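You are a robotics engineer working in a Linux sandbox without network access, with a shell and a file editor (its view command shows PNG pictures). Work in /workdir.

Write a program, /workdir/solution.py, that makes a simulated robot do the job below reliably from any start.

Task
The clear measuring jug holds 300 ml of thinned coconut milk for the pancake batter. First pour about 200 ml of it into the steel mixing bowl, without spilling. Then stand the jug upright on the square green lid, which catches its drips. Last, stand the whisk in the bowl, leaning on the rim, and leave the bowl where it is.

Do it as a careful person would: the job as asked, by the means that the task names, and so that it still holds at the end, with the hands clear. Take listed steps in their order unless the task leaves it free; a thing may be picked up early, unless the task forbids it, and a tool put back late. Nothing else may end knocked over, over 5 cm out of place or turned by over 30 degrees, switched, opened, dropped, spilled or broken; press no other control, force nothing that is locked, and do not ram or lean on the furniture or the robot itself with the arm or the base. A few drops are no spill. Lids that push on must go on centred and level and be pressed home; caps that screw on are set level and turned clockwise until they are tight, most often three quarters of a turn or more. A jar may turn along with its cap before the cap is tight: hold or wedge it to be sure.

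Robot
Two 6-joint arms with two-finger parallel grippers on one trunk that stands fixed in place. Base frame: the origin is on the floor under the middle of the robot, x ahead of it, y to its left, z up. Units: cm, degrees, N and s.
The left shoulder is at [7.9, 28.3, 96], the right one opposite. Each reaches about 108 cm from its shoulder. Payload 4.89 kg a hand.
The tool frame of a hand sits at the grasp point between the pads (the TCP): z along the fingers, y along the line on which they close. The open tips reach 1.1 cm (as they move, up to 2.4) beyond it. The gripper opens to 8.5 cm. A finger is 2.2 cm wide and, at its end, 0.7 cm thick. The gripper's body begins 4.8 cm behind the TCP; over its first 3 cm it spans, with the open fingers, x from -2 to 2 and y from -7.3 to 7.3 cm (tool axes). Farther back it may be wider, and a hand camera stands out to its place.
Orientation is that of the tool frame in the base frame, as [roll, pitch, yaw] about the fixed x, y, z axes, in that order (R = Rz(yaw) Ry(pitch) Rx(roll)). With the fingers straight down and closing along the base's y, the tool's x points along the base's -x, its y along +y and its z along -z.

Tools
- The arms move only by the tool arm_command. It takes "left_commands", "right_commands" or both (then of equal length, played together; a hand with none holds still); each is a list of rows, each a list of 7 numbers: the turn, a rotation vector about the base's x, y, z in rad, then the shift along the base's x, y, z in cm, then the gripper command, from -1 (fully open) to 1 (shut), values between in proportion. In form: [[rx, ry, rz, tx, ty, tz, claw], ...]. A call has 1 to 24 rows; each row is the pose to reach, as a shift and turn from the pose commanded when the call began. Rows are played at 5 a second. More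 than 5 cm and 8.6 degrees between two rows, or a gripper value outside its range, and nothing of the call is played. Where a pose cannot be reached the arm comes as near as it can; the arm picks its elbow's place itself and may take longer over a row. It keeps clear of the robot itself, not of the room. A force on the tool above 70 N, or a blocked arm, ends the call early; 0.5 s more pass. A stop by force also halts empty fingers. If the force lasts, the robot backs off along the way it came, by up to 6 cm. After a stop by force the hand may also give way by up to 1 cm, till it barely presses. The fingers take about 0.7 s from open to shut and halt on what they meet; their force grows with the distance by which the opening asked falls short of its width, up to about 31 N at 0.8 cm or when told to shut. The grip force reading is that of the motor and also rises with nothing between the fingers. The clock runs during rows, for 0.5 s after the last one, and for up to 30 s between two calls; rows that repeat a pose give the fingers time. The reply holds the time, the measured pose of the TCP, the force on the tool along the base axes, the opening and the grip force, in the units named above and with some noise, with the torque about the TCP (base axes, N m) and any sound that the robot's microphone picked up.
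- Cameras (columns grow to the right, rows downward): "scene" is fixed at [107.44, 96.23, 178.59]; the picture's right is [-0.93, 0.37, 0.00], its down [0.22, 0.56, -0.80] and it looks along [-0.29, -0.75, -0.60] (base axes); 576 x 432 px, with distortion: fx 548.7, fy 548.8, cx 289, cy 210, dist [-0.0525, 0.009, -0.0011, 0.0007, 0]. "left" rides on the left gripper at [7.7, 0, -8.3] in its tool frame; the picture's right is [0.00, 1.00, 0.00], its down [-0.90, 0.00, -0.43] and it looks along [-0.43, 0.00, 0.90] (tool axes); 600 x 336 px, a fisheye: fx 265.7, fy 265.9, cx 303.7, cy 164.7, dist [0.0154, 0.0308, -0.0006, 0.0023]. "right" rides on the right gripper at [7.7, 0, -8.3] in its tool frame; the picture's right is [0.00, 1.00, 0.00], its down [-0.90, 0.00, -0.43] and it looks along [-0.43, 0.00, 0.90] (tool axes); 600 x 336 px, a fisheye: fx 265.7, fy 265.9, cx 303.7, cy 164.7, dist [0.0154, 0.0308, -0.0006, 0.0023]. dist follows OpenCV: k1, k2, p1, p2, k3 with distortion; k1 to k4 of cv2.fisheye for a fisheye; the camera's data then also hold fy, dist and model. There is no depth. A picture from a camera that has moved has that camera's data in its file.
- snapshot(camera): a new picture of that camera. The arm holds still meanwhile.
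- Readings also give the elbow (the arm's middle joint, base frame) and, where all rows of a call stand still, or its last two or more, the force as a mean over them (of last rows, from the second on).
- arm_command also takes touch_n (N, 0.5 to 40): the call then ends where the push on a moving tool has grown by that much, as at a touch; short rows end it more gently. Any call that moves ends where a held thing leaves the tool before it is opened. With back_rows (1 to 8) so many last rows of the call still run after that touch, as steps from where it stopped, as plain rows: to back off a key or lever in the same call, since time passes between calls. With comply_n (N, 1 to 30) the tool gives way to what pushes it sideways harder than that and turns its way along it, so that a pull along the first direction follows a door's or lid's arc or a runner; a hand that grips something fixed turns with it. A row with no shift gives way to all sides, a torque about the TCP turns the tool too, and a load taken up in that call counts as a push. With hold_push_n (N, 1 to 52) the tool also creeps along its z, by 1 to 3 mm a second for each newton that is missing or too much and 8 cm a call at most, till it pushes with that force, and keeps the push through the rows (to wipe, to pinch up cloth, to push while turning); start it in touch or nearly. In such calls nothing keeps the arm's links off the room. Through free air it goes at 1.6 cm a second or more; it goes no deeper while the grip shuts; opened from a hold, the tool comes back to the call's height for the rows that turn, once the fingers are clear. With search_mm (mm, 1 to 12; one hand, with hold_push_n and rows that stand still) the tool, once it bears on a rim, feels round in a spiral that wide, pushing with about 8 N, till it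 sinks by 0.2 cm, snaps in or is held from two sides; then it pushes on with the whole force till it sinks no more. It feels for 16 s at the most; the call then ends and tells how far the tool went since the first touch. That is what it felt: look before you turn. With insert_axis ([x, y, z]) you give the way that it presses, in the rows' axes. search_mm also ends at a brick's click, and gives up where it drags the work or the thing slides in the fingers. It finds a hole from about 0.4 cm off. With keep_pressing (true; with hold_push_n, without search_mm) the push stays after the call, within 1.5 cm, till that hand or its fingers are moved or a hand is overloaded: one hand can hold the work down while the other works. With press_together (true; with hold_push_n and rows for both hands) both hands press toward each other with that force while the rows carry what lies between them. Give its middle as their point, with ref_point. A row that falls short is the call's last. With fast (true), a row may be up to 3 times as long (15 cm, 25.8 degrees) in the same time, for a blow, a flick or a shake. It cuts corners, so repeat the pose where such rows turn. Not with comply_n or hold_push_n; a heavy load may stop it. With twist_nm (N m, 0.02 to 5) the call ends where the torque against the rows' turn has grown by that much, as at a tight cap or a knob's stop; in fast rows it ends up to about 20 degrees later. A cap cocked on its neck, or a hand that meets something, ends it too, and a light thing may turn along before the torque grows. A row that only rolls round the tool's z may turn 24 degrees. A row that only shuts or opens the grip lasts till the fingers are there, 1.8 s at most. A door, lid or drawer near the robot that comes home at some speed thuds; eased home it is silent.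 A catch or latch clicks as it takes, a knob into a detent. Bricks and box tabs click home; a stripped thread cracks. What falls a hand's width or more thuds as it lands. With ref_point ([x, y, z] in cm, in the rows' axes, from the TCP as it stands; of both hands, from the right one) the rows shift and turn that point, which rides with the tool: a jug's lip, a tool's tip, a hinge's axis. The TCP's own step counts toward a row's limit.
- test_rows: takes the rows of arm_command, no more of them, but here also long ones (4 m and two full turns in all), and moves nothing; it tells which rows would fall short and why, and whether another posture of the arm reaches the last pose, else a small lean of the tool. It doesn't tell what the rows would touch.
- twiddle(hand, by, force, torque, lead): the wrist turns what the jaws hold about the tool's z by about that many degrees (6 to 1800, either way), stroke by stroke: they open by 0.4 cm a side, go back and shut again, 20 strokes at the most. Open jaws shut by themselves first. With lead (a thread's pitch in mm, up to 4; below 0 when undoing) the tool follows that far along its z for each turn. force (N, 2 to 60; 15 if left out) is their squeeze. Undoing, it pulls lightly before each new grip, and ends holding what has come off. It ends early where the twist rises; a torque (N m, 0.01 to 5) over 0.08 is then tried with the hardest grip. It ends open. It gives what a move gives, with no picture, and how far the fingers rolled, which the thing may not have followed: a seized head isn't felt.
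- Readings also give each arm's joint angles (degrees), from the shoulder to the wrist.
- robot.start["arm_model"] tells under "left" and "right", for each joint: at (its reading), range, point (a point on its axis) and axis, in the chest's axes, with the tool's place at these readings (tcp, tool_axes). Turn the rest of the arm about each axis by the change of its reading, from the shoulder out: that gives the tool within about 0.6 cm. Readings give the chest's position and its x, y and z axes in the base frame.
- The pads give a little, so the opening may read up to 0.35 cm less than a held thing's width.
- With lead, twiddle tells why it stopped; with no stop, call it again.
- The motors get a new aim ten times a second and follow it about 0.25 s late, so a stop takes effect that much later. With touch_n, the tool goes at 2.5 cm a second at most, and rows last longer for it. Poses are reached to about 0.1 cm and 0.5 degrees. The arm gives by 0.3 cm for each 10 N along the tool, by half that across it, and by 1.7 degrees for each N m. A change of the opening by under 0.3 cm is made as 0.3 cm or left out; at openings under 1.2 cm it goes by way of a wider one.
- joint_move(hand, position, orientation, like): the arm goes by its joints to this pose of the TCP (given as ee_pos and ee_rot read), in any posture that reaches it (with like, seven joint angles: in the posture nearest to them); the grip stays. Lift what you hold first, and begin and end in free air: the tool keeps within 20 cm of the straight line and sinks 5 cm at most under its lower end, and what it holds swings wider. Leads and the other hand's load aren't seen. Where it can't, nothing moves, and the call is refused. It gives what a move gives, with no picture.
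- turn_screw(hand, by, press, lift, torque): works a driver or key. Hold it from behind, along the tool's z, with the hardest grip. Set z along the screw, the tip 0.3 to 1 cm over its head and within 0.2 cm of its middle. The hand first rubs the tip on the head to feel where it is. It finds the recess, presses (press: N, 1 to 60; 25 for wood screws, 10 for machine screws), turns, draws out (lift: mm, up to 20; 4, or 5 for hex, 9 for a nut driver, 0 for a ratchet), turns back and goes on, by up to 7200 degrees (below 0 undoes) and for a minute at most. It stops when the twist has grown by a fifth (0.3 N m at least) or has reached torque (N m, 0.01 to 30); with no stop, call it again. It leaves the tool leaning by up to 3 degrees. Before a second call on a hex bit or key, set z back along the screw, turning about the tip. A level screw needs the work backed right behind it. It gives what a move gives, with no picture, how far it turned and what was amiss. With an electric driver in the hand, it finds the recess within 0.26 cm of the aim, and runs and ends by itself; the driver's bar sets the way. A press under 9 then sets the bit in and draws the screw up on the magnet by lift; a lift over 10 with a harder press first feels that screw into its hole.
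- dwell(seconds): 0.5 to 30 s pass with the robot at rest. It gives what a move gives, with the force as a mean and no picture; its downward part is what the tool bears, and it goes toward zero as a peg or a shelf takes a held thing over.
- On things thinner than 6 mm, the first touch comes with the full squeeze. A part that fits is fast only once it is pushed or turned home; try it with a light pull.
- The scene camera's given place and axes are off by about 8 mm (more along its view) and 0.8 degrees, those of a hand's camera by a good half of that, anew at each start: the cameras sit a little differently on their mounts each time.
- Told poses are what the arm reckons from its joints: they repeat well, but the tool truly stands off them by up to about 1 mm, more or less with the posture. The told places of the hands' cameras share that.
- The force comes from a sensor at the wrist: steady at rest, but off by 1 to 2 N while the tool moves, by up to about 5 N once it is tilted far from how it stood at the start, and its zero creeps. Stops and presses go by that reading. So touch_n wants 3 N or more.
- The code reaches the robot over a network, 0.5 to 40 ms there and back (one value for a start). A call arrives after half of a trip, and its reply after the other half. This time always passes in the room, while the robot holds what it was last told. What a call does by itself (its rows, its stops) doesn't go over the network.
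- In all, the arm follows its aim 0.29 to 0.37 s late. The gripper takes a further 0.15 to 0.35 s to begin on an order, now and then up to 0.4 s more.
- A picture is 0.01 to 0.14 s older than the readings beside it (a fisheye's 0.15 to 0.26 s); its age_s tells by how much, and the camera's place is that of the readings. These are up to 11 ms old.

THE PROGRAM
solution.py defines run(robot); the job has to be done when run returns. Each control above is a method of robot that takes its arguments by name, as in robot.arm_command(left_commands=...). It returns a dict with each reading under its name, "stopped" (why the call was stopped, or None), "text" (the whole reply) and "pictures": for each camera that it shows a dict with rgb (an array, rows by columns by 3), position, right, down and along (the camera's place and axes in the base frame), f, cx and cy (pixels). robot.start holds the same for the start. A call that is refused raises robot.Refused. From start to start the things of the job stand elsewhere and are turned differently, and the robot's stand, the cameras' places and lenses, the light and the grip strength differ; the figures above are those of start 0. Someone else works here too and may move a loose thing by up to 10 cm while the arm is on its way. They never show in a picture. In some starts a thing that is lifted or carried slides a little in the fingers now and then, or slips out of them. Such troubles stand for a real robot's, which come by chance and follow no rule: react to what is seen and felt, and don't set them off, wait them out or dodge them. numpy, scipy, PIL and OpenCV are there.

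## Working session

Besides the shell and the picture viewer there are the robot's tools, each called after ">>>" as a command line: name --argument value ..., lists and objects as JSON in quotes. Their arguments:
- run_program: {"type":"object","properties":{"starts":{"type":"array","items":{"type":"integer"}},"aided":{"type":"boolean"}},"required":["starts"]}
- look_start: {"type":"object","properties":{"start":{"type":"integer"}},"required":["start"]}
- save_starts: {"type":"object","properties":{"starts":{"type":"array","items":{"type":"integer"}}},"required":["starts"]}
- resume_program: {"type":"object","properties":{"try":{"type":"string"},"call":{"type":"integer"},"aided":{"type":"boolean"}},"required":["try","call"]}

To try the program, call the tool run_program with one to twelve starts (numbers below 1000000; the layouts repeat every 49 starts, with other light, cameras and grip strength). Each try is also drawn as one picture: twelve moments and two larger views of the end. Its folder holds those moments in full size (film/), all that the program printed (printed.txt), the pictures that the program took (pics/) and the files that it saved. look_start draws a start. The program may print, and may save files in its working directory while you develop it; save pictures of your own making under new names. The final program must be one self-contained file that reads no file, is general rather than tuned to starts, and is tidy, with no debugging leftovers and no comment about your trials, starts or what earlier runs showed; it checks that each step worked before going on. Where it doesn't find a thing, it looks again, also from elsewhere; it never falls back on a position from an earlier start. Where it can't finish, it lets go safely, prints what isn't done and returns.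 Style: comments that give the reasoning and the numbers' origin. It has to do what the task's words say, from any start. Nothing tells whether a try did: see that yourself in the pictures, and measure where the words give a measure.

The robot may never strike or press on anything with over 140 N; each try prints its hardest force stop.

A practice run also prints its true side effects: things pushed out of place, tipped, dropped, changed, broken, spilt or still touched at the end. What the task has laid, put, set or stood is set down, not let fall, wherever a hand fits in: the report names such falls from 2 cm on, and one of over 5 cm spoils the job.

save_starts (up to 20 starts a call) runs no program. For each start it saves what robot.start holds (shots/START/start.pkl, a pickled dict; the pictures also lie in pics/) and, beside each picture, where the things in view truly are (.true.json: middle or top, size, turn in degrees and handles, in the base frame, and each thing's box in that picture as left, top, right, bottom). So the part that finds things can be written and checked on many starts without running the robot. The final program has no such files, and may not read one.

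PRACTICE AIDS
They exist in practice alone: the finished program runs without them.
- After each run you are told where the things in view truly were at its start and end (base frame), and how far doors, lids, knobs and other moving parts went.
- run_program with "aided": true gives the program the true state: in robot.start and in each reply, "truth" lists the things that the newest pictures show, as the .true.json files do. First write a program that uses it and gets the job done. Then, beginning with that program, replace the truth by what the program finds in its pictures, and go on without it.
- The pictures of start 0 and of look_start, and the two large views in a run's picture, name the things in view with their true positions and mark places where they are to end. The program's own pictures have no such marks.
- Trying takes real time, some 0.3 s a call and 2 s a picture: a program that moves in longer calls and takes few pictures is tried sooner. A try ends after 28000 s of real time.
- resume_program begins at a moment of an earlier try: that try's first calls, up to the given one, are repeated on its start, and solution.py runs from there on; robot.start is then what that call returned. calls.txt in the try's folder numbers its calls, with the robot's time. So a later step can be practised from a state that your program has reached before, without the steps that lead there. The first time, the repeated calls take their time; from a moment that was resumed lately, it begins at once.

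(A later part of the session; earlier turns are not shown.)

View /workdir/v/jugs.jpg

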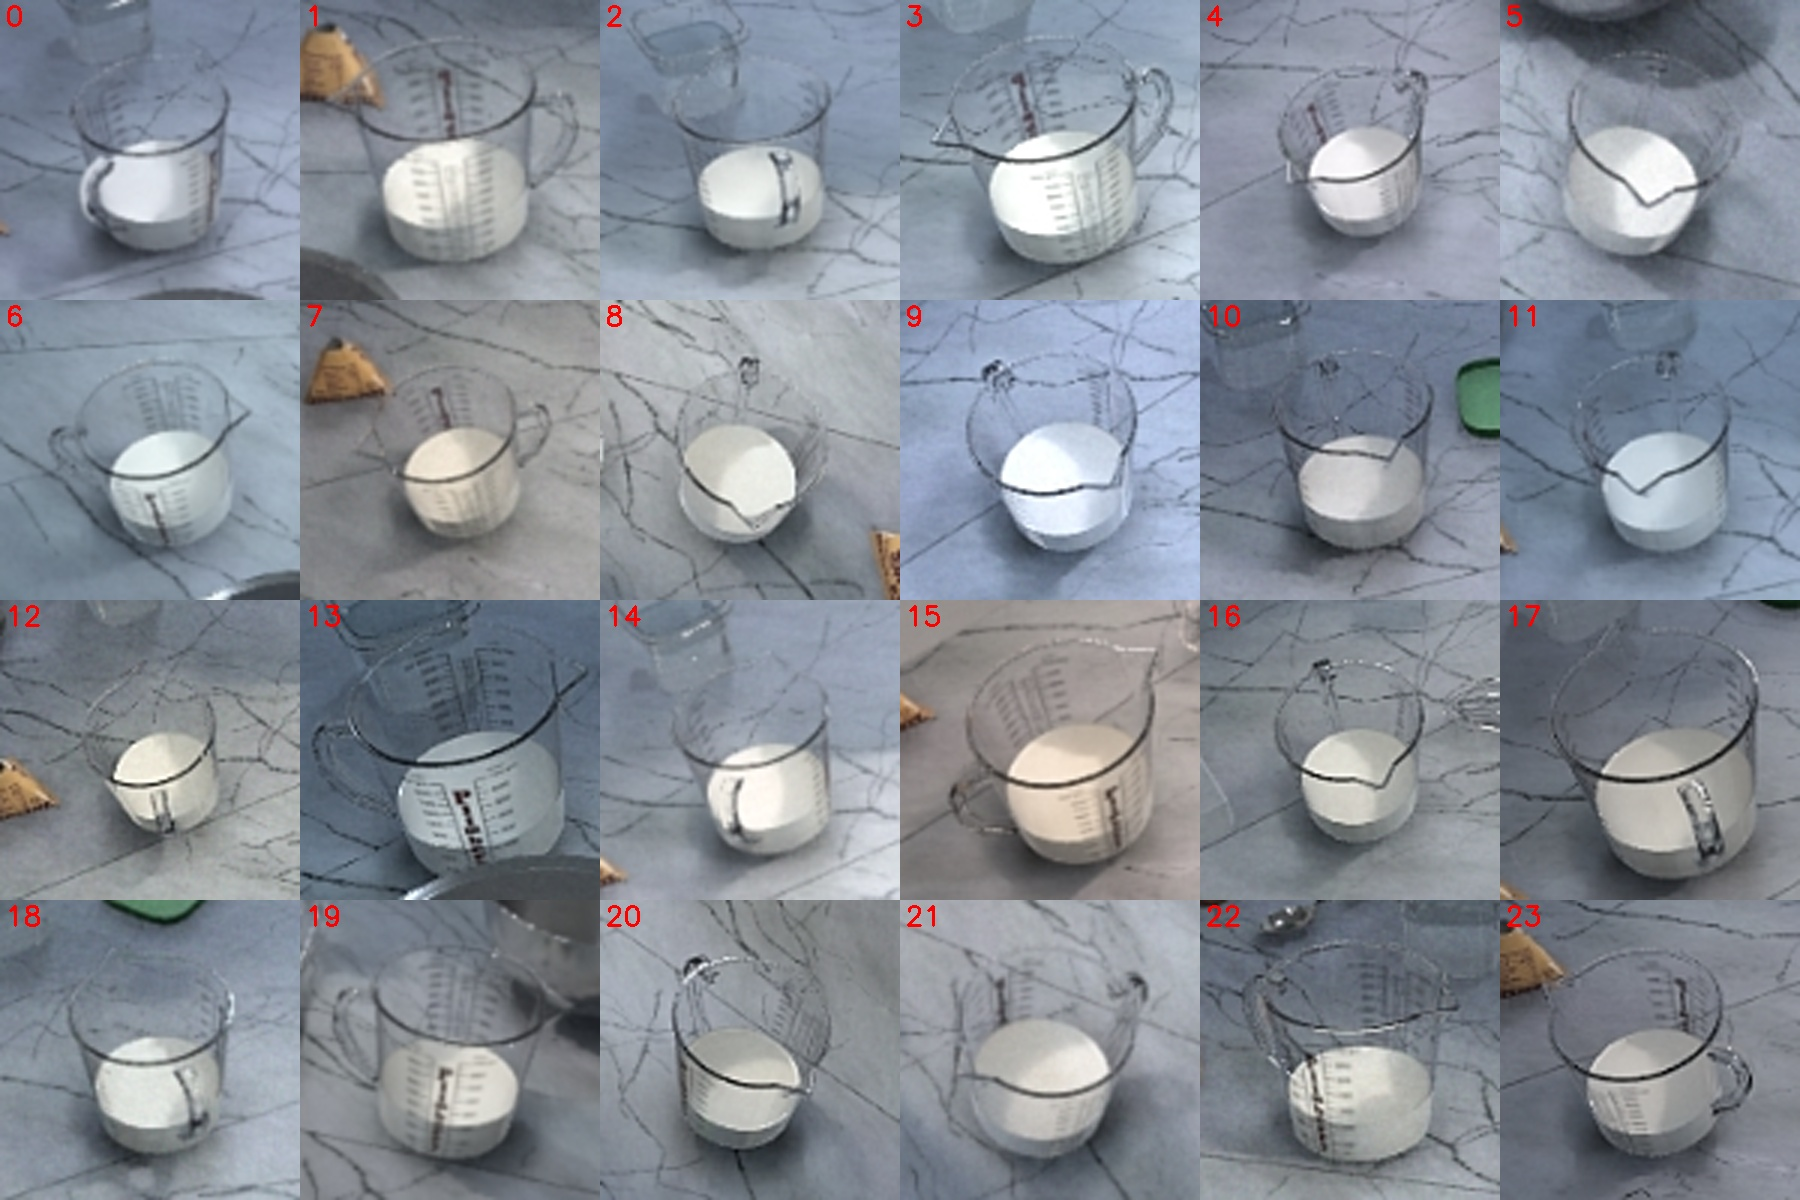

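View /workdir/v/hands.jpg

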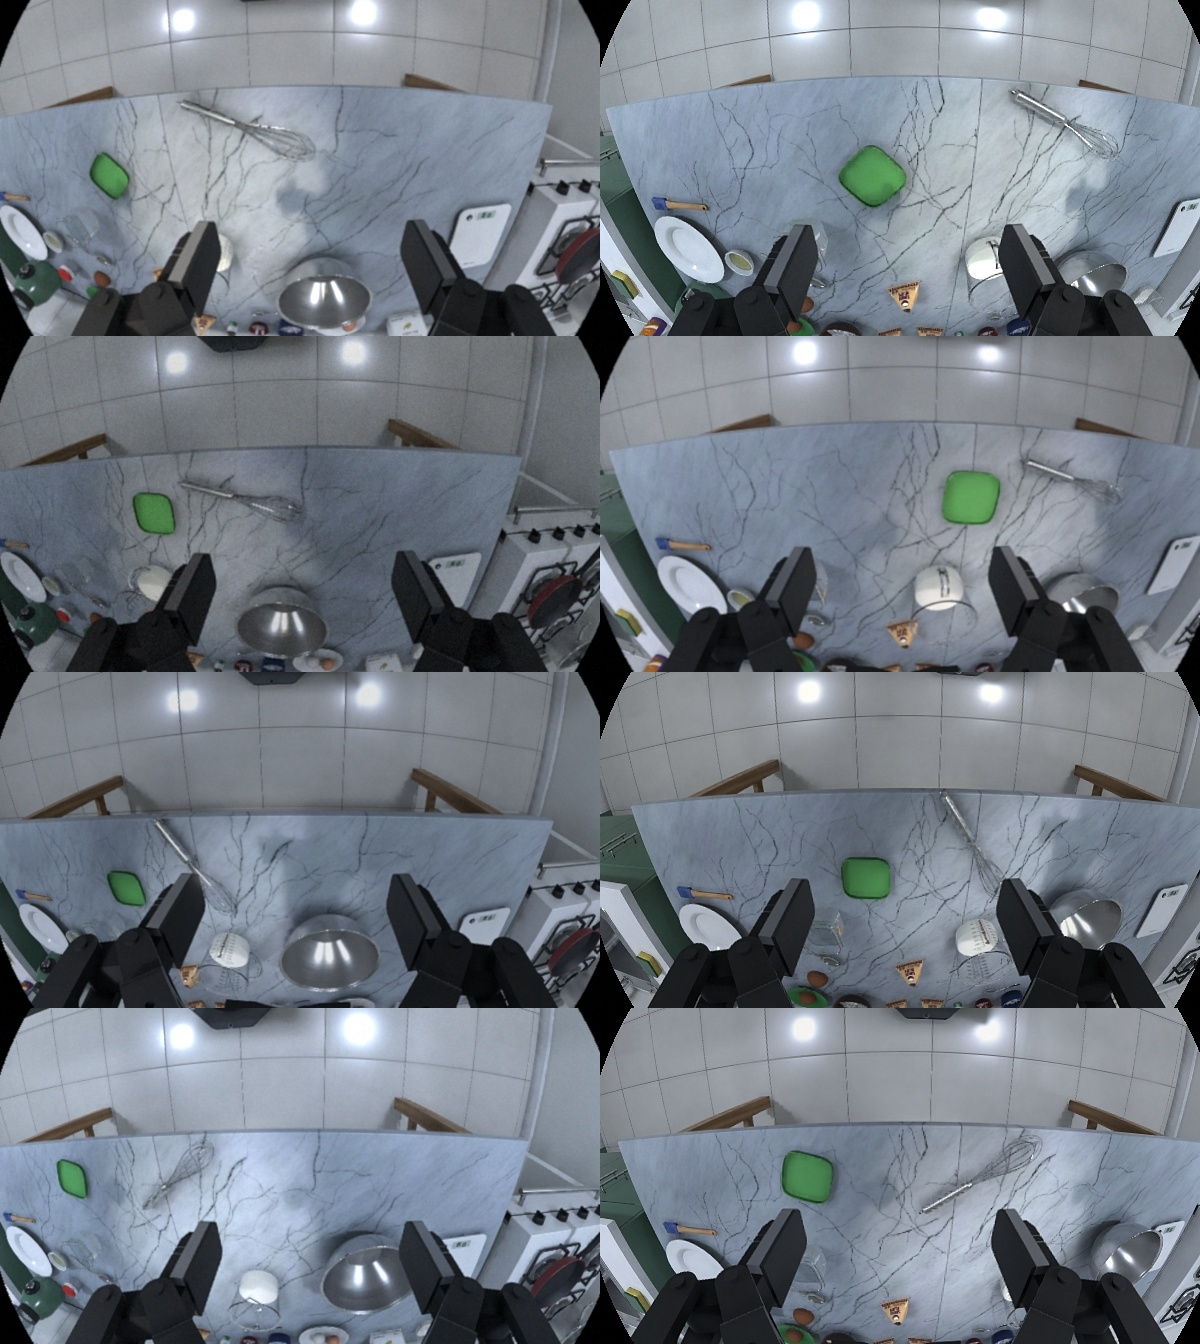

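```bash
cd /workdir; mkdir -p dev; cat > dev/lib.py <<'E'
import numpy as np, cv2, pickle
from scipy.spatial.transform import Rotation as Rot
UP=np.array([0,0,1.])
def unit(v): v=np.asarray(v,float); return v/np.linalg.norm(v)
def hdg(a): a=np.radians(a); return np.array([np.cos(a),np.sin(a),0])
def rot(ax,deg): return Rot.from_rotvec(unit(ax)*np.radians(deg)).as_matrix()
def frame(z,x):
    z=unit(z); x=unit(np.asarray(x,float)-z*np.dot(x,z)); return np.column_stack([x,np.cross(z,x),z])
class Arm:
    def __init__(s,robot,side):
        s.r=robot; s.side=side; s.last=robot.start; s.claw=-1.; s.sync()
    def meas(s):
        return np.array(s.last[s.side+'_ee_pos'],float),Rot.from_euler('xyz',s.last[s.side+'_ee_rot'],degrees=True).as_matrix()
    def sync(s): s.p,s.R=s.meas()
    def play(s,poses,**kw):
        for i in range(0,len(poses),24):
            ch=poses[i:i+24]
            rows=[[*map(float,Rot.from_matrix(R@s.R.T).as_rotvec()),*map(float,p-s.p),float(s.claw)] for p,R in ch]
            s.last=s.r.arm_command(**{s.side+'_commands':rows},**kw)
            if s.last['stopped']:
                print('STOP',s.last['stopped']); s.sync(); return False
            s.p,s.R=ch[-1]
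        return True
    def go(s,p,R=None,step=4.,deg=7.,**kw):
        p=np.asarray(p,float); R=s.R if R is None else R
        rv=Rot.from_matrix(R@s.R.T).as_rotvec()
        n=int(max(1,np.ceil(np.linalg.norm(p-s.p)/step),np.ceil(np.degrees(np.linalg.norm(rv))/deg)))
        return s.play([(s.p+(p-s.p)*t,Rot.from_rotvec(rv*t).as_matrix()@s.R) for t in np.arange(1,n+1)/n],**kw)
    def grip(s,c,n=2):
        s.claw=c; return s.play([(s.p,s.R)]*n)
    def look(s,eye,at,down):
        z=unit(np.asarray(at,float)-eye); d=unit(np.asarray(down,float)-z*np.dot(down,z))
        Rc=np.column_stack([np.cross(d,z),d,z]); Ct=np.array([[0,1,0],[-.903,0,-.429],[-.429,0,.903]]).T
        R=Rot.from_matrix(Rc@Ct.T).as_matrix(); return np.asarray(eye)-R@[7.7,0,-8.3],R
    def snap(s,cam=None):
        cam=cam or s.side; r=s.r.snapshot(camera=cam); s.last=r; return r['pictures'][cam]
def truth(rep):
    t=rep['truth']; t=t['things'] if isinstance(t,dict) else t
    return {x['name']:x for x in t}
E
cat > dev/e1.py <<'E'
def run(robot):
    print(robot.start['truth'])
    T=truth(robot.start); a=Arm(robot,'left'); out=[]
    J=np.array(T['measuring jug']['centre']); 
    def shot(eye,at,down):
        p,R=a.look(np.array(eye,float),at,down); a.go(p,R)
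        print(list(a.last.get('pictures',{}).keys()))
        a.grip(a.claw,2)
        pic=a.snap(); print(np.round(p,1),a.last['left_ee_pos'],a.last['left_joint angles']); out.append((pic,a.last['truth']))
    shot([65,10,125],[70,5,80],[1,0,0])
    shot([J[0]-3,J[1],122],J,[1,0,0])
    shot([J[0]-8,J[1],113],J+[3,0,0],[1,0,0])
    shot([J[0]-18,J[1]+8,110],J,[1,-.3,0])
    shot([J[0]-8,J[1]+16,112],J,[1,-1,0])
    W=np.array(T['whisk']['centre'])
    shot([W[0],W[1],110],W,[1,0,0])
    shot([W[0],W[1],101],W+[1,0,0],[1,0,0])
    B=np.array(T['steel mixing bowl']['centre'])
    shot([B[0]-8,B[1],120],B,[1,0,0])
    print(a.last['text'])
    pickle.dump(out,open('views.pkl','wb'))
E
cat dev/lib.py dev/e1.py > solution.py
```

```text
(no output)
```

>>> run_program --starts '[34]' --aided true

```text
start 34: the program crashed; ended at 3 s after 3 calls; force stops 0; side effects: none; picture: runs/004_start34/film.png
truly, at the start (base frame, cm): measuring jug middle [76.5, -5.4, 86.3], turned -176.0 degrees; steel mixing bowl middle [75.5, 20.0, 85.7], turned -82.0 degrees; green tub lid middle [61.4, -33.0, 80.5], turned 52.0 degrees; whisk middle [54.7, 7.6, 82.7], turned -95.0 degrees; mixing bowl top [75.5, 20.0, 80.4], turned -82.0 degrees
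truly, at the end (base frame, cm): measuring jug middle [76.5, -5.4, 86.3], turned -176.0 degrees; steel mixing bowl middle [75.5, 20.0, 85.7], turned -82.0 degrees; green tub lid middle [61.4, -33.0, 80.5], turned 52.0 degrees; whisk middle [54.7, 7.6, 82.7], turned -95.0 degrees; mixing bowl top [75.5, 20.0, 80.4], turned -82.0 degrees
[{'name': 'measuring jug', 'centre': [76.5, -5.4, 86.3], 'size': [17.9, 13.2, 12.6], 'yaw': -176.0, 'tilt': 0, 'foot_top_z': [80.0, 92.6], 'handles': [[68.2, -6.0, 88.5]]}, {'name': 'steel mixing bowl', 'centre': [75.5, 20.0, 85.7], 'size': [23.0, 22.6, 11.5], 'yaw': -82.0, 'tilt': 0, 'foot_top_z': [80.0, 91.5]}, {'name': 'green tub lid', 'centre': [61.4, -33.0, 80.5], 'size': [10.7, 10.7, 1.1], 'yaw': 52.0, 'tilt': 0, 'foot_top_z': [80.0, 81.1]}, {'name': 'whisk', 'centre': [54.7, 7.6, 82.7], 'size': [28.9, 5.6, 5.3], 'yaw': -95.0, 'tilt': 0, 'foot_top_z': [80.0, 85.3], 'handles': [[55.1, 15.6, 81.4]]}, {'name': 'mixing bowl', 'top': [75.5, 20.0, 80.4], 'size': [7.8, 7.8], 'yaw': -82.0}]
[]
Traceback (most recent call last):
  File "solution.py", line 49, in run
    shot([65,10,125],[70,5,80],[1,0,0])
    ~~~~^^^^^^^^^^^^^^^^^^^^^^^^^^^^^^^
  File "solution.py", line 48, in shot
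    pic=a.snap(); print(np.round(p,1),a.last['left_ee_pos'],a.last['left_joint angles']); out.append((pic,a.last['truth']))
                                      ~~~~~~^^^^^^^^^^^^^^^
KeyError: 'left_ee_pos'
```

```bash
cd /workdir; sed -i "s/r=s.r.snapshot(camera=cam); s.last=r; return/r=s.r.snapshot(camera=cam); s.shot=r; return/" dev/lib.py; sed -i "s/out.append((pic,a.last\['truth'\]))/out.append((pic,a.shot['truth'])); print(a.shot['text'],a.shot.keys())/" dev/e1.py; cat dev/lib.py dev/e1.py > solution.py
```

```text
(no output)
```

>>> run_program --starts '[34]' --aided true

```text
start 34: the program ran to its end; ended at 22 s after 24 calls; force stops 0; side effects: none; picture: runs/005_start34/film.png
truly, at the start (base frame, cm): measuring jug middle [76.5, -5.4, 86.3], turned -176.0 degrees; steel mixing bowl middle [75.5, 20.0, 85.7], turned -82.0 degrees; green tub lid middle [61.4, -33.0, 80.5], turned 52.0 degrees; whisk middle [54.7, 7.6, 82.7], turned -95.0 degrees; mixing bowl top [75.5, 20.0, 80.4], turned -82.0 degrees
truly, at the end (base frame, cm): measuring jug middle [76.5, -5.4, 86.3], turned -176.0 degrees; steel mixing bowl middle [75.5, 20.0, 85.7], turned -82.0 degrees; green tub lid middle [61.4, -33.0, 80.5], turned 52.0 degrees; whisk middle [54.7, 7.6, 82.7], turned -95.0 degrees; mixing bowl top [75.5, 20.0, 80.4], turned -82.0 degrees
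.0, 22.6, 11.5], 'yaw': -82.0, 'tilt': 0, 'foot_top_z': [80.0, 91.5]}, {'name': 'green tub lid', 'centre': [61.4, -33.0, 80.5], 'size': [10.7, 10.7, 1.1], 'yaw': 52.0, 'tilt': 0, 'foot_top_z': [80.0, 81.1]}, {'name': 'whisk', 'centre': [54.7, 7.6, 82.7], 'size': [28.9, 5.6, 5.3], 'yaw': -95.0, 'tilt': 0, 'foot_top_z': [80.0, 85.3], 'handles': [[55.1, 15.6, 81.4]]}, {'name': 'mixing bowl', 'top': [75.5, 20.0, 80.4], 'size': [7.8, 7.8], 'yaw': -82.0}]
[]
[ 69.6   8.9 114.7] [69.55, 8.86, 114.71] [13.3, 46.5, 0.0, 20.8, 50.1, 79.8, 10.8]
taken dict_keys(['stopped', 'text', 'taken', 'truth', 'pictures'])
[]
[ 77.8  -5.4 111.5] [70.57, 7.02, 114.23] [14.6, 55.1, 0.0, 4.8, 42.7, 80.0, 12.3]
taken dict_keys(['stopped', 'text', 'taken', 'truth', 'pictures'])
[]
[ 75.8  -5.4 104.3] [68.55, 7.03, 106.97] [16.5, 29.4, 0.0, 63.5, 92.7, 84.4, 14.9]
taken dict_keys(['stopped', 'text', 'taken', 'truth', 'pictures'])
[]
[ 67.4  -0.7 103.8] [60.17, 11.64, 106.47] [11.8, 8.1, 0.0, 98.6, 121.4, 77.6, -5.0]
taken dict_keys(['stopped', 'text', 'taken', 'truth', 'pictures'])
[]
[ 73.6   3.3 104.9] [66.25, 15.75, 107.65] [4.5, 20.8, 0.0, 75.7, 91.8, 70.6, -42.5]
taken dict_keys(['stopped', 'text', 'taken', 'truth', 'pictures'])
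[]
[58.1  7.6 99.2] [50.9, 20.03, 101.88] [6.5, 12.8, 0.0, 91.3, 80.8, 82.1, 4.3]
taken dict_keys(['stopped', 'text', 'taken', 'truth', 'pictures'])
[]
[58.7  7.6 90.4] [51.43, 20.03, 93.12] [6.6, 15.9, 0.0, 101.0, 96.7, 82.4, 4.5]
taken dict_keys(['stopped', 'text', 'taken', 'truth', 'pictures'])
[]
[ 73.3  20.  110.3] [65.97, 32.44, 112.95] [-5.4, 20.2, 0.0, 65.9, 74.8, 85.8, -7.0]
taken dict_keys(['stopped', 'text', 'taken', 'truth', 'pictures'])
time: 22.1
left_ee_pos: [65.97, 32.44, 112.95]
left_ee_rot: [-174.5, -10.7, 178.3]
left_wrist_force: [-0.2, -0.2, 1.3]
left_mean force: [-0.19, -0.51, 1.04]
left_ft_torque: [0.04, -0.05, 0.01]
left_gripper_width: 8.53
left_grip_force: 0.1
left_joint angles: [-5.4, 20.2, 0.0, 65.9, 74.8, 85.8, -7.0]
left_elbow: [20.6, 42.7, 135.91]
right_ee_pos: [51.71, -21.72, 116.59]
right_ee_rot: [-180.0, 0.0, 180.0]
right_wrist_force: [0.3, -0.5, 0.3]
right_mean force: [0.23, -0.42, 0.38]
right_ft_torque: [0.07, 0.04, 0.0]
right_gripper_width: 8.53
right_grip_force: 0.1
right_joint angles: [8.4, -1.3, 0.0, 87.9, 86.6, 90.0, 8.4]
right_elbow: [4.88, -41.48, 138.49]
left joints allow a turn about the tool's z of: [160.0, -180.0]
chest position: [-0.0, 0.0, 96.0]
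chest axes: [[1.0, 0.0, 0.0], [0.0, 1.0, 0.0], [0.0, 0.0, 1.0]]
```

```bash
cd /workdir; ls runs/005_start34 runs/005_start34/pics; cat runs/005_start34/calls.txt | head -30; cat > tools/mont.py <<'E'
import sys,cv2,numpy as np
out=sys.argv[1]; cols=int(sys.argv[2]); sc=float(sys.argv[3]); fs=sys.argv[4:]
ims=[cv2.imread(f) for f in fs]
h=max(i.shape[0] for i in ims); w=max(i.shape[1] for i in ims)
ims=[cv2.resize(cv2.copyMakeBorder(i,0,h-i.shape[0],0,w-i.shape[1],0),None,fx=sc,fy=sc,interpolation=cv2.INTER_CUBIC if sc>1 else cv2.INTER_AREA) for i in ims]
ims=[cv2.putText(i,f.split('/')[-1][:-4],(5,18),0,0.6,(0,0,255),2) for i,f in zip(ims,fs)]
while len(ims)%cols: ims.append(np.zeros_like(ims[0]))
cv2.imwrite(out,np.vstack([np.hstack(ims[r:r+cols]) for r in range(0,len(ims),cols)]),[cv2.IMWRITE_JPEG_QUALITY,90])
E
python3 tools/mont.py v/a.jpg 2 1.4 $(ls runs/005_start34/pics/*left.png | tail -8)
```

```text
runs/005_start34:
calls.txt
film
film.png
pics
printed.txt
solution.py
views.pkl

runs/005_start34/pics:
000_left.json
000_left.png
000_right.json
000_right.png
000_scene.json
000_scene.png
003_left.json
003_left.png
007_left.json
007_left.png
010_left.json
010_left.png
014_left.json
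014_left.png
017_left.json
017_left.png
021_left.json
021_left.png
024_left.json
024_left.png
028_left.json
028_left.png
1 2.0 s arm_command
2 3.1 s arm_command
3 3.1 s snapshot
4 4.1 s arm_command
5 5.1 s arm_command
6 5.2 s snapshot
7 6.6 s arm_command
8 7.7 s arm_command
9 7.7 s snapshot
10 9.2 s arm_command
11 10.3 s arm_command
12 10.3 s snapshot
13 12.0 s arm_command
14 13.1 s arm_command
15 13.1 s snapshot
16 15.5 s arm_command
17 16.5 s arm_command
18 16.6 s snapshot
19 17.8 s arm_command
20 18.9 s arm_command
21 18.9 s snapshot
22 21.0 s arm_command
23 22.1 s arm_command
24 22.1 s snapshot
```

View /workdir/v/a.jpg

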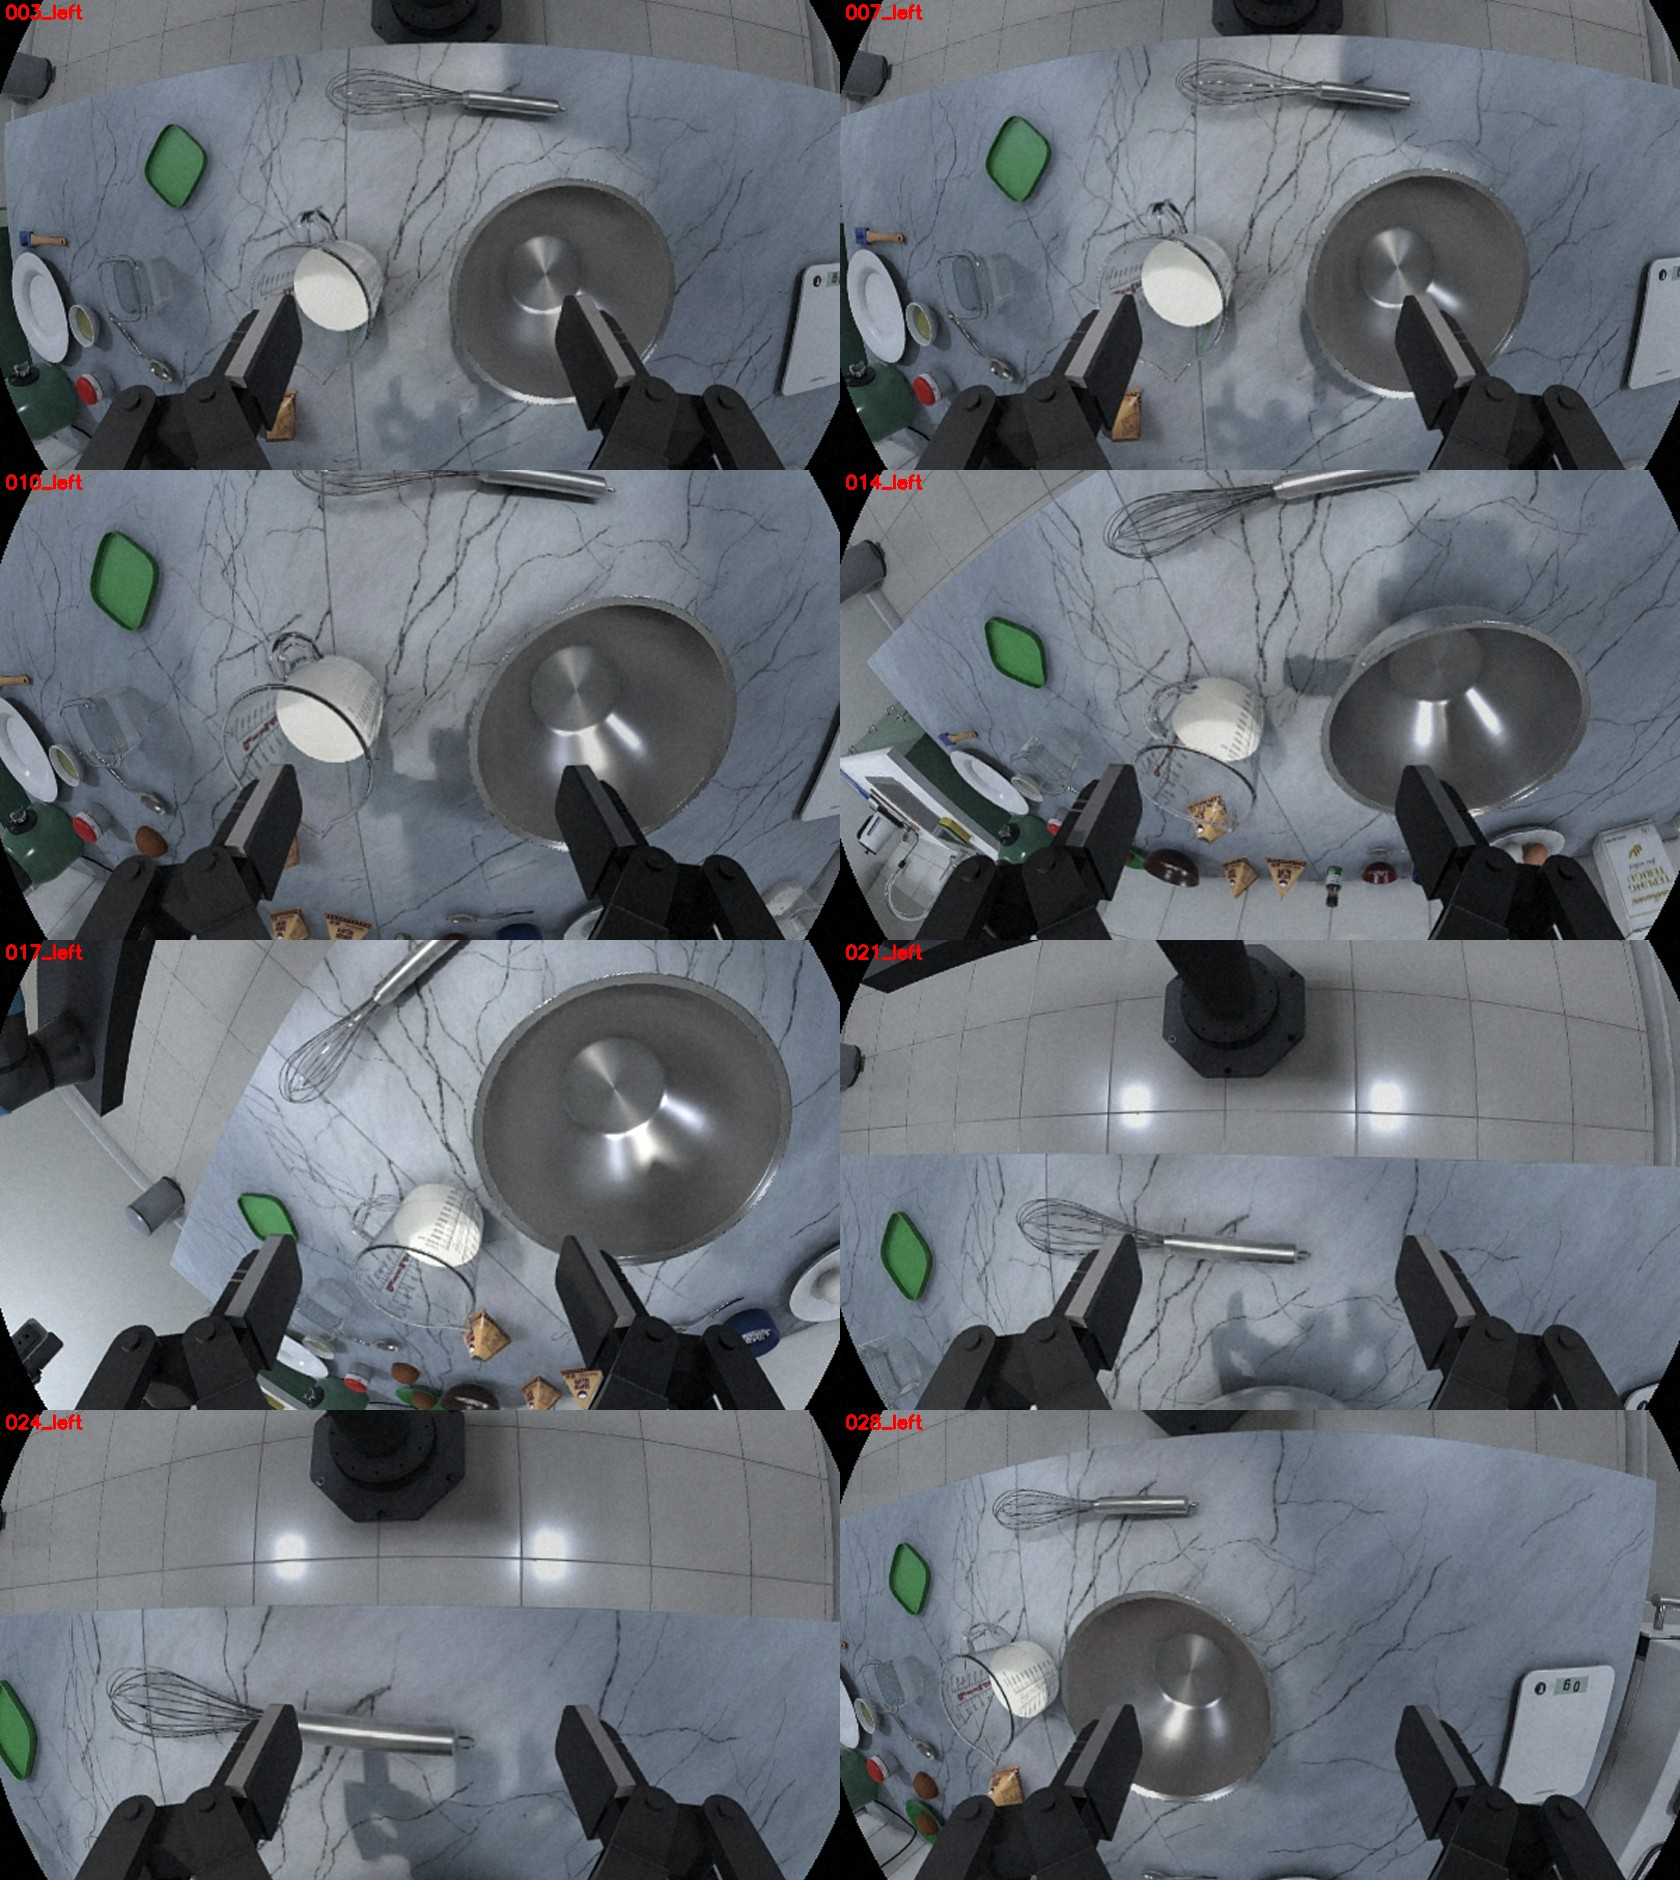

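```bash
cd /workdir; cat > dev/lib.py <<'E'
import numpy as np, cv2, pickle
from scipy.spatial.transform import Rotation as Rot
UP=np.array([0,0,1.])
def unit(v): v=np.asarray(v,float); return v/np.linalg.norm(v)
def hdg(a): a=np.radians(a); return np.array([np.cos(a),np.sin(a),0])
def rot(ax,deg): return Rot.from_rotvec(unit(ax)*np.radians(deg)).as_matrix()
def frame(z,x):
    z=unit(z); x=unit(np.asarray(x,float)-z*np.dot(x,z)); return np.column_stack([x,np.cross(z,x),z])
def pitched(az,p):
    """tool pointing along heading az, p degrees below the horizon, camera on top"""
    s=hdg(az); c,n=np.cos(np.radians(p)),np.sin(np.radians(p))
    return frame(s*c-UP*n, s*n+UP*c)
class Arm:
    def __init__(s,robot,side):
        s.r=robot; s.side=side; s.last=robot.start; s.claw=-1.; s.sync(); s.log=[]
    def meas(s):
        return np.array(s.last[s.side+'_ee_pos'],float),Rot.from_euler('xyz',s.last[s.side+'_ee_rot'],degrees=True).as_matrix()
    def sync(s): s.p,s.R=s.meas()
    def play(s,poses,**kw):
        for i in range(0,len(poses),24):
            ch=poses[i:i+24]
            rows=[[*map(float,Rot.from_matrix(R@s.R.T).as_rotvec()),*map(float,p-s.p),float(s.claw)] for p,R in ch]
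            s.last=s.r.arm_command(**{s.side+'_commands':rows},**kw)
            if s.last['stopped']:
                print('STOP',s.last['stopped']); s.sync(); return False
            s.p,s.R=ch[-1]
            if np.linalg.norm(s.meas()[0]-s.p)>1.0:
                print('SHORT',s.p,s.last['text']); s.sync(); return False
        return True
    def go(s,p,R=None,step=4.,deg=7.,**kw):
        p=np.asarray(p,float); R=s.R if R is None else R
        rv=Rot.from_matrix(R@s.R.T).as_rotvec()
        n=int(max(1,np.ceil(np.linalg.norm(p-s.p)/step),np.ceil(np.degrees(np.linalg.norm(rv))/deg)))
        return s.play([(s.p+(p-s.p)*t,Rot.from_rotvec(rv*t).as_matrix()@s.R) for t in np.arange(1,n+1)/n],**kw)
    def grip(s,c,n=2):
        s.claw=c; return s.play([(s.p,s.R)]*n)
    def look(s,eye,at,down):
        z=unit(np.asarray(at,float)-eye); d=unit(np.asarray(down,float)-z*np.dot(down,z))
        Rc=np.column_stack([np.cross(d,z),d,z]); Ct=np.array([[0,1,0],[-.903,0,-.429],[-.429,0,.903]]).T
        R=Rot.from_matrix(Rc@Ct.T).as_matrix(); return np.asarray(eye)-R@[7.7,0,-8.3],R
    def snap(s,cam=None):
        cam=cam or s.side; r=s.r.snapshot(camera=cam); s.shot=r; return r['pictures'][cam]
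    def weigh(s,t=2.,tag=''):
        r=s.r.dwell(seconds=t); s.last=r
        f=r.get(s.side+'_mean force'); print(tag,'t',r['time'],'F',f,'T',r[s.side+'_ft_torque'],'w',r[s.side+'_gripper_width'],r[s.side+'_grip_force'],r[s.side+'_ee_pos'],r[s.side+'_ee_rot'],[k for k in r if 'sound' in k or 'heard' in k])
        return np.array(f)
def truth(rep):
    t=rep['truth']; t=t['things'] if isinstance(t,dict) else t
    return {x['name']:x for x in t}
E
cat > dev/e2.py <<'E'
def run(robot):
    T=truth(robot.start); a=Arm(robot,'left'); b=Arm(robot,'right'); out=[]
    jug=T['measuring jug']; J=np.array(jug['centre']); 
    def shot(a):
        a.grip(a.claw,2); pic=a.snap(); out.append((pic,a.shot['truth'],a.meas())); print(a.last[a.side+'_joint angles'])
    b.go([60,-25,110],pitched(60,90)@rot([0,0,1],0)) if 0 else None
    # side views with the right hand, camera on top
    b.go([60,-25,112],pitched(90,90))
    for p,az,pt in (([72,-22,100],90,35),([72,-19,92],85,20),([68,-16,89],70,15),([63,-10,89],30,20),([61,-6.5,91],4,25),([66,-6,103],4,55),([70,-6,104],4,75)):
        b.go(p,pitched(az,pt)); shot(b)
    b.go([52,-10,104],pitched(4,25)); b.weigh(2,'empty')
    H=np.array(jug['handles'][0]); az=jug['yaw']+180
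    R=pitched(az,25)
    b.go(H-R[:,2]*8,R); shot(b); b.weigh(2,'empty')
    b.go(H,R,step=2); shot(b); b.weigh(2,'empty')
    b.grip(1,6); b.weigh(1,'shut'); shot(b); print(truth(b.shot)['measuring jug'])
    b.go(H+[0,0,6],step=1); b.weigh(2,'lifted'); shot(b); print(truth(b.shot)['measuring jug']); b.snap('scene')
    for i in range(5): b.weigh(2,'lifted')
    b.snap(); print(truth(b.shot)['measuring jug'])
    print(b.last['text'])
    pickle.dump(out,open('views.pkl','wb'))
E
cat dev/lib.py dev/e2.py > solution.py
```

```text
(no output)
```

>>> run_program --starts '[34]' --aided true

```text
start 34: the program ran to its end; ended at 57 s after 47 calls; force stops 0; side effects: none; picture: runs/006_start34/film.png
truly, at the start (base frame, cm): measuring jug middle [76.5, -5.4, 86.3], turned -176.0 degrees; steel mixing bowl middle [75.5, 20.0, 85.7], turned -82.0 degrees; green tub lid middle [61.4, -33.0, 80.5], turned 52.0 degrees; whisk middle [54.7, 7.6, 82.7], turned -95.0 degrees; mixing bowl top [75.5, 20.0, 80.4], turned -82.0 degrees
truly, at the end (base frame, cm): measuring jug middle [76.5, -5.4, 86.3], turned -176.0 degrees; steel mixing bowl middle [75.5, 20.0, 85.7], turned -82.0 degrees; green tub lid middle [61.4, -33.0, 80.5], turned 52.0 degrees; whisk middle [54.7, 7.6, 82.7], turned -95.0 degrees; mixing bowl top [75.5, 20.0, 80.4], turned -82.0 degrees; open coconut milk pack middle [100.4, -17.0, 83.2], turned -68.0 degrees; square tub middle [79.5, -39.5, 84.1], turned -82.0 degrees
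.0 degrees)
right joints allow a turn about the tool's z of: [0.0, -350.0]
chest position: [0.01, 0.0, 96.0]
chest axes: [[1.0, 0.0, -0.0001], [0.0, 1.0, 0.0], [0.0001, 0.0, 1.0]]
[17.1, 34.8, 0.0, 124.8, 222.5, 87.3, 175.3]
empty t 32.9 F [0.9, 1.83, -1.4] T [0.04, -0.22, -0.1] w 8.53 0.1 [62.96, -9.32, 92.09] [173.5, -62.8, 27.4] []
shut t 37.3 F [0.88, 1.77, -1.39] T [0.0, -0.21, -0.17] w 0.0 22.9 [62.96, -9.32, 92.09] [173.5, -62.8, 27.4] []
[17.1, 34.8, 0.0, 124.8, 222.5, 87.3, 175.3]
{'name': 'measuring jug', 'centre': [76.5, -5.4, 86.3], 'size': [17.9, 13.2, 12.6], 'yaw': -176.0, 'tilt': 0, 'foot_top_z': [80.0, 92.6], 'handles': [[68.2, -6.0, 88.5]]}
lifted t 43.2 F [0.61, 1.61, -1.65] T [0.02, -0.27, -0.13] w 0.0 23.3 [68.21, -6.11, 94.5] [172.0, -62.5, 29.2] []
[18.8, 35.5, 0.0, 114.4, 212.7, 88.7, 175.2]
{'name': 'measuring jug', 'centre': [76.5, -5.4, 86.3], 'size': [17.9, 13.2, 12.6], 'yaw': -176.0, 'tilt': 0, 'foot_top_z': [80.0, 92.6], 'handles': [[68.2, -6.0, 88.5]]}
lifted t 47.0 F [0.63, 1.62, -1.65] T [0.04, -0.24, -0.09] w 0.0 22.6 [68.21, -6.11, 94.5] [172.0, -62.5, 29.2] []
lifted t 49.5 F [0.6, 1.65, -1.62] T [0.01, -0.29, -0.14] w 0.0 22.7 [68.21, -6.11, 94.5] [172.0, -62.5, 29.2] []
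lifted t 52.0 F [0.6, 1.67, -1.63] T [0.02, -0.28, -0.13] w 0.0 23.1 [68.21, -6.11, 94.5] [172.0, -62.5, 29.2] []
lifted t 54.5 F [0.57, 1.66, -1.65] T [0.01, -0.28, -0.13] w 0.0 22.8 [68.21, -6.11, 94.5] [172.0, -62.5, 29.2] []
lifted t 57.0 F [0.56, 1.64, -1.65] T [0.03, -0.31, -0.16] w 0.0 23.2 [68.21, -6.11, 94.5] [172.0, -62.5, 29.2] []
{'name': 'measuring jug', 'centre': [76.5, -5.4, 86.3], 'size': [17.9, 13.2, 12.6], 'yaw': -176.0, 'tilt': 0, 'foot_top_z': [80.0, 92.6], 'handles': [[68.2, -6.0, 88.5]]}
time: 57.0
left_ee_pos: [57.44, 28.57, 116.27]
left_ee_rot: [180.0, 0.0, -180.0]
left_wrist_force: [-0.1, 0.3, -0.6]
left_mean force: [-0.24, 0.22, -0.43]
left_ft_torque: [-0.04, -0.01, 0.01]
left_gripper_width: 8.53
left_grip_force: 0.0
left_joint angles: [0.1, 3.1, 0.0, 83.9, 87.1, 90.0, 0.0]
left_elbow: [8.32, 41.3, 138.39]
right_ee_pos: [68.21, -6.11, 94.5]
right_ee_rot: [172.0, -62.5, 29.2]
right_wrist_force: [0.5, 1.9, -1.9]
right_mean force: [0.56, 1.64, -1.65]
right_ft_torque: [0.03, -0.31, -0.16]
right_gripper_width: 0.0
right_grip_force: 23.2
right_joint angles: [18.8, 35.5, 0.0, 114.4, 212.7, 88.7, 175.2]
right_elbow: [29.18, -33.39, 130.59]
chest position: [-0.0, 0.0, 96.0]
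chest axes: [[1.0, 0.0, 0.0], [0.0, 1.0, 0.0], [0.0, 0.0, 1.0]]
```

```bash
cd /workdir; python3 tools/mont.py v/a.jpg 2 1.4 $(ls runs/006_start34/pics/*right.png | tail -n +2| head -6)
```

```text
(no output)
```

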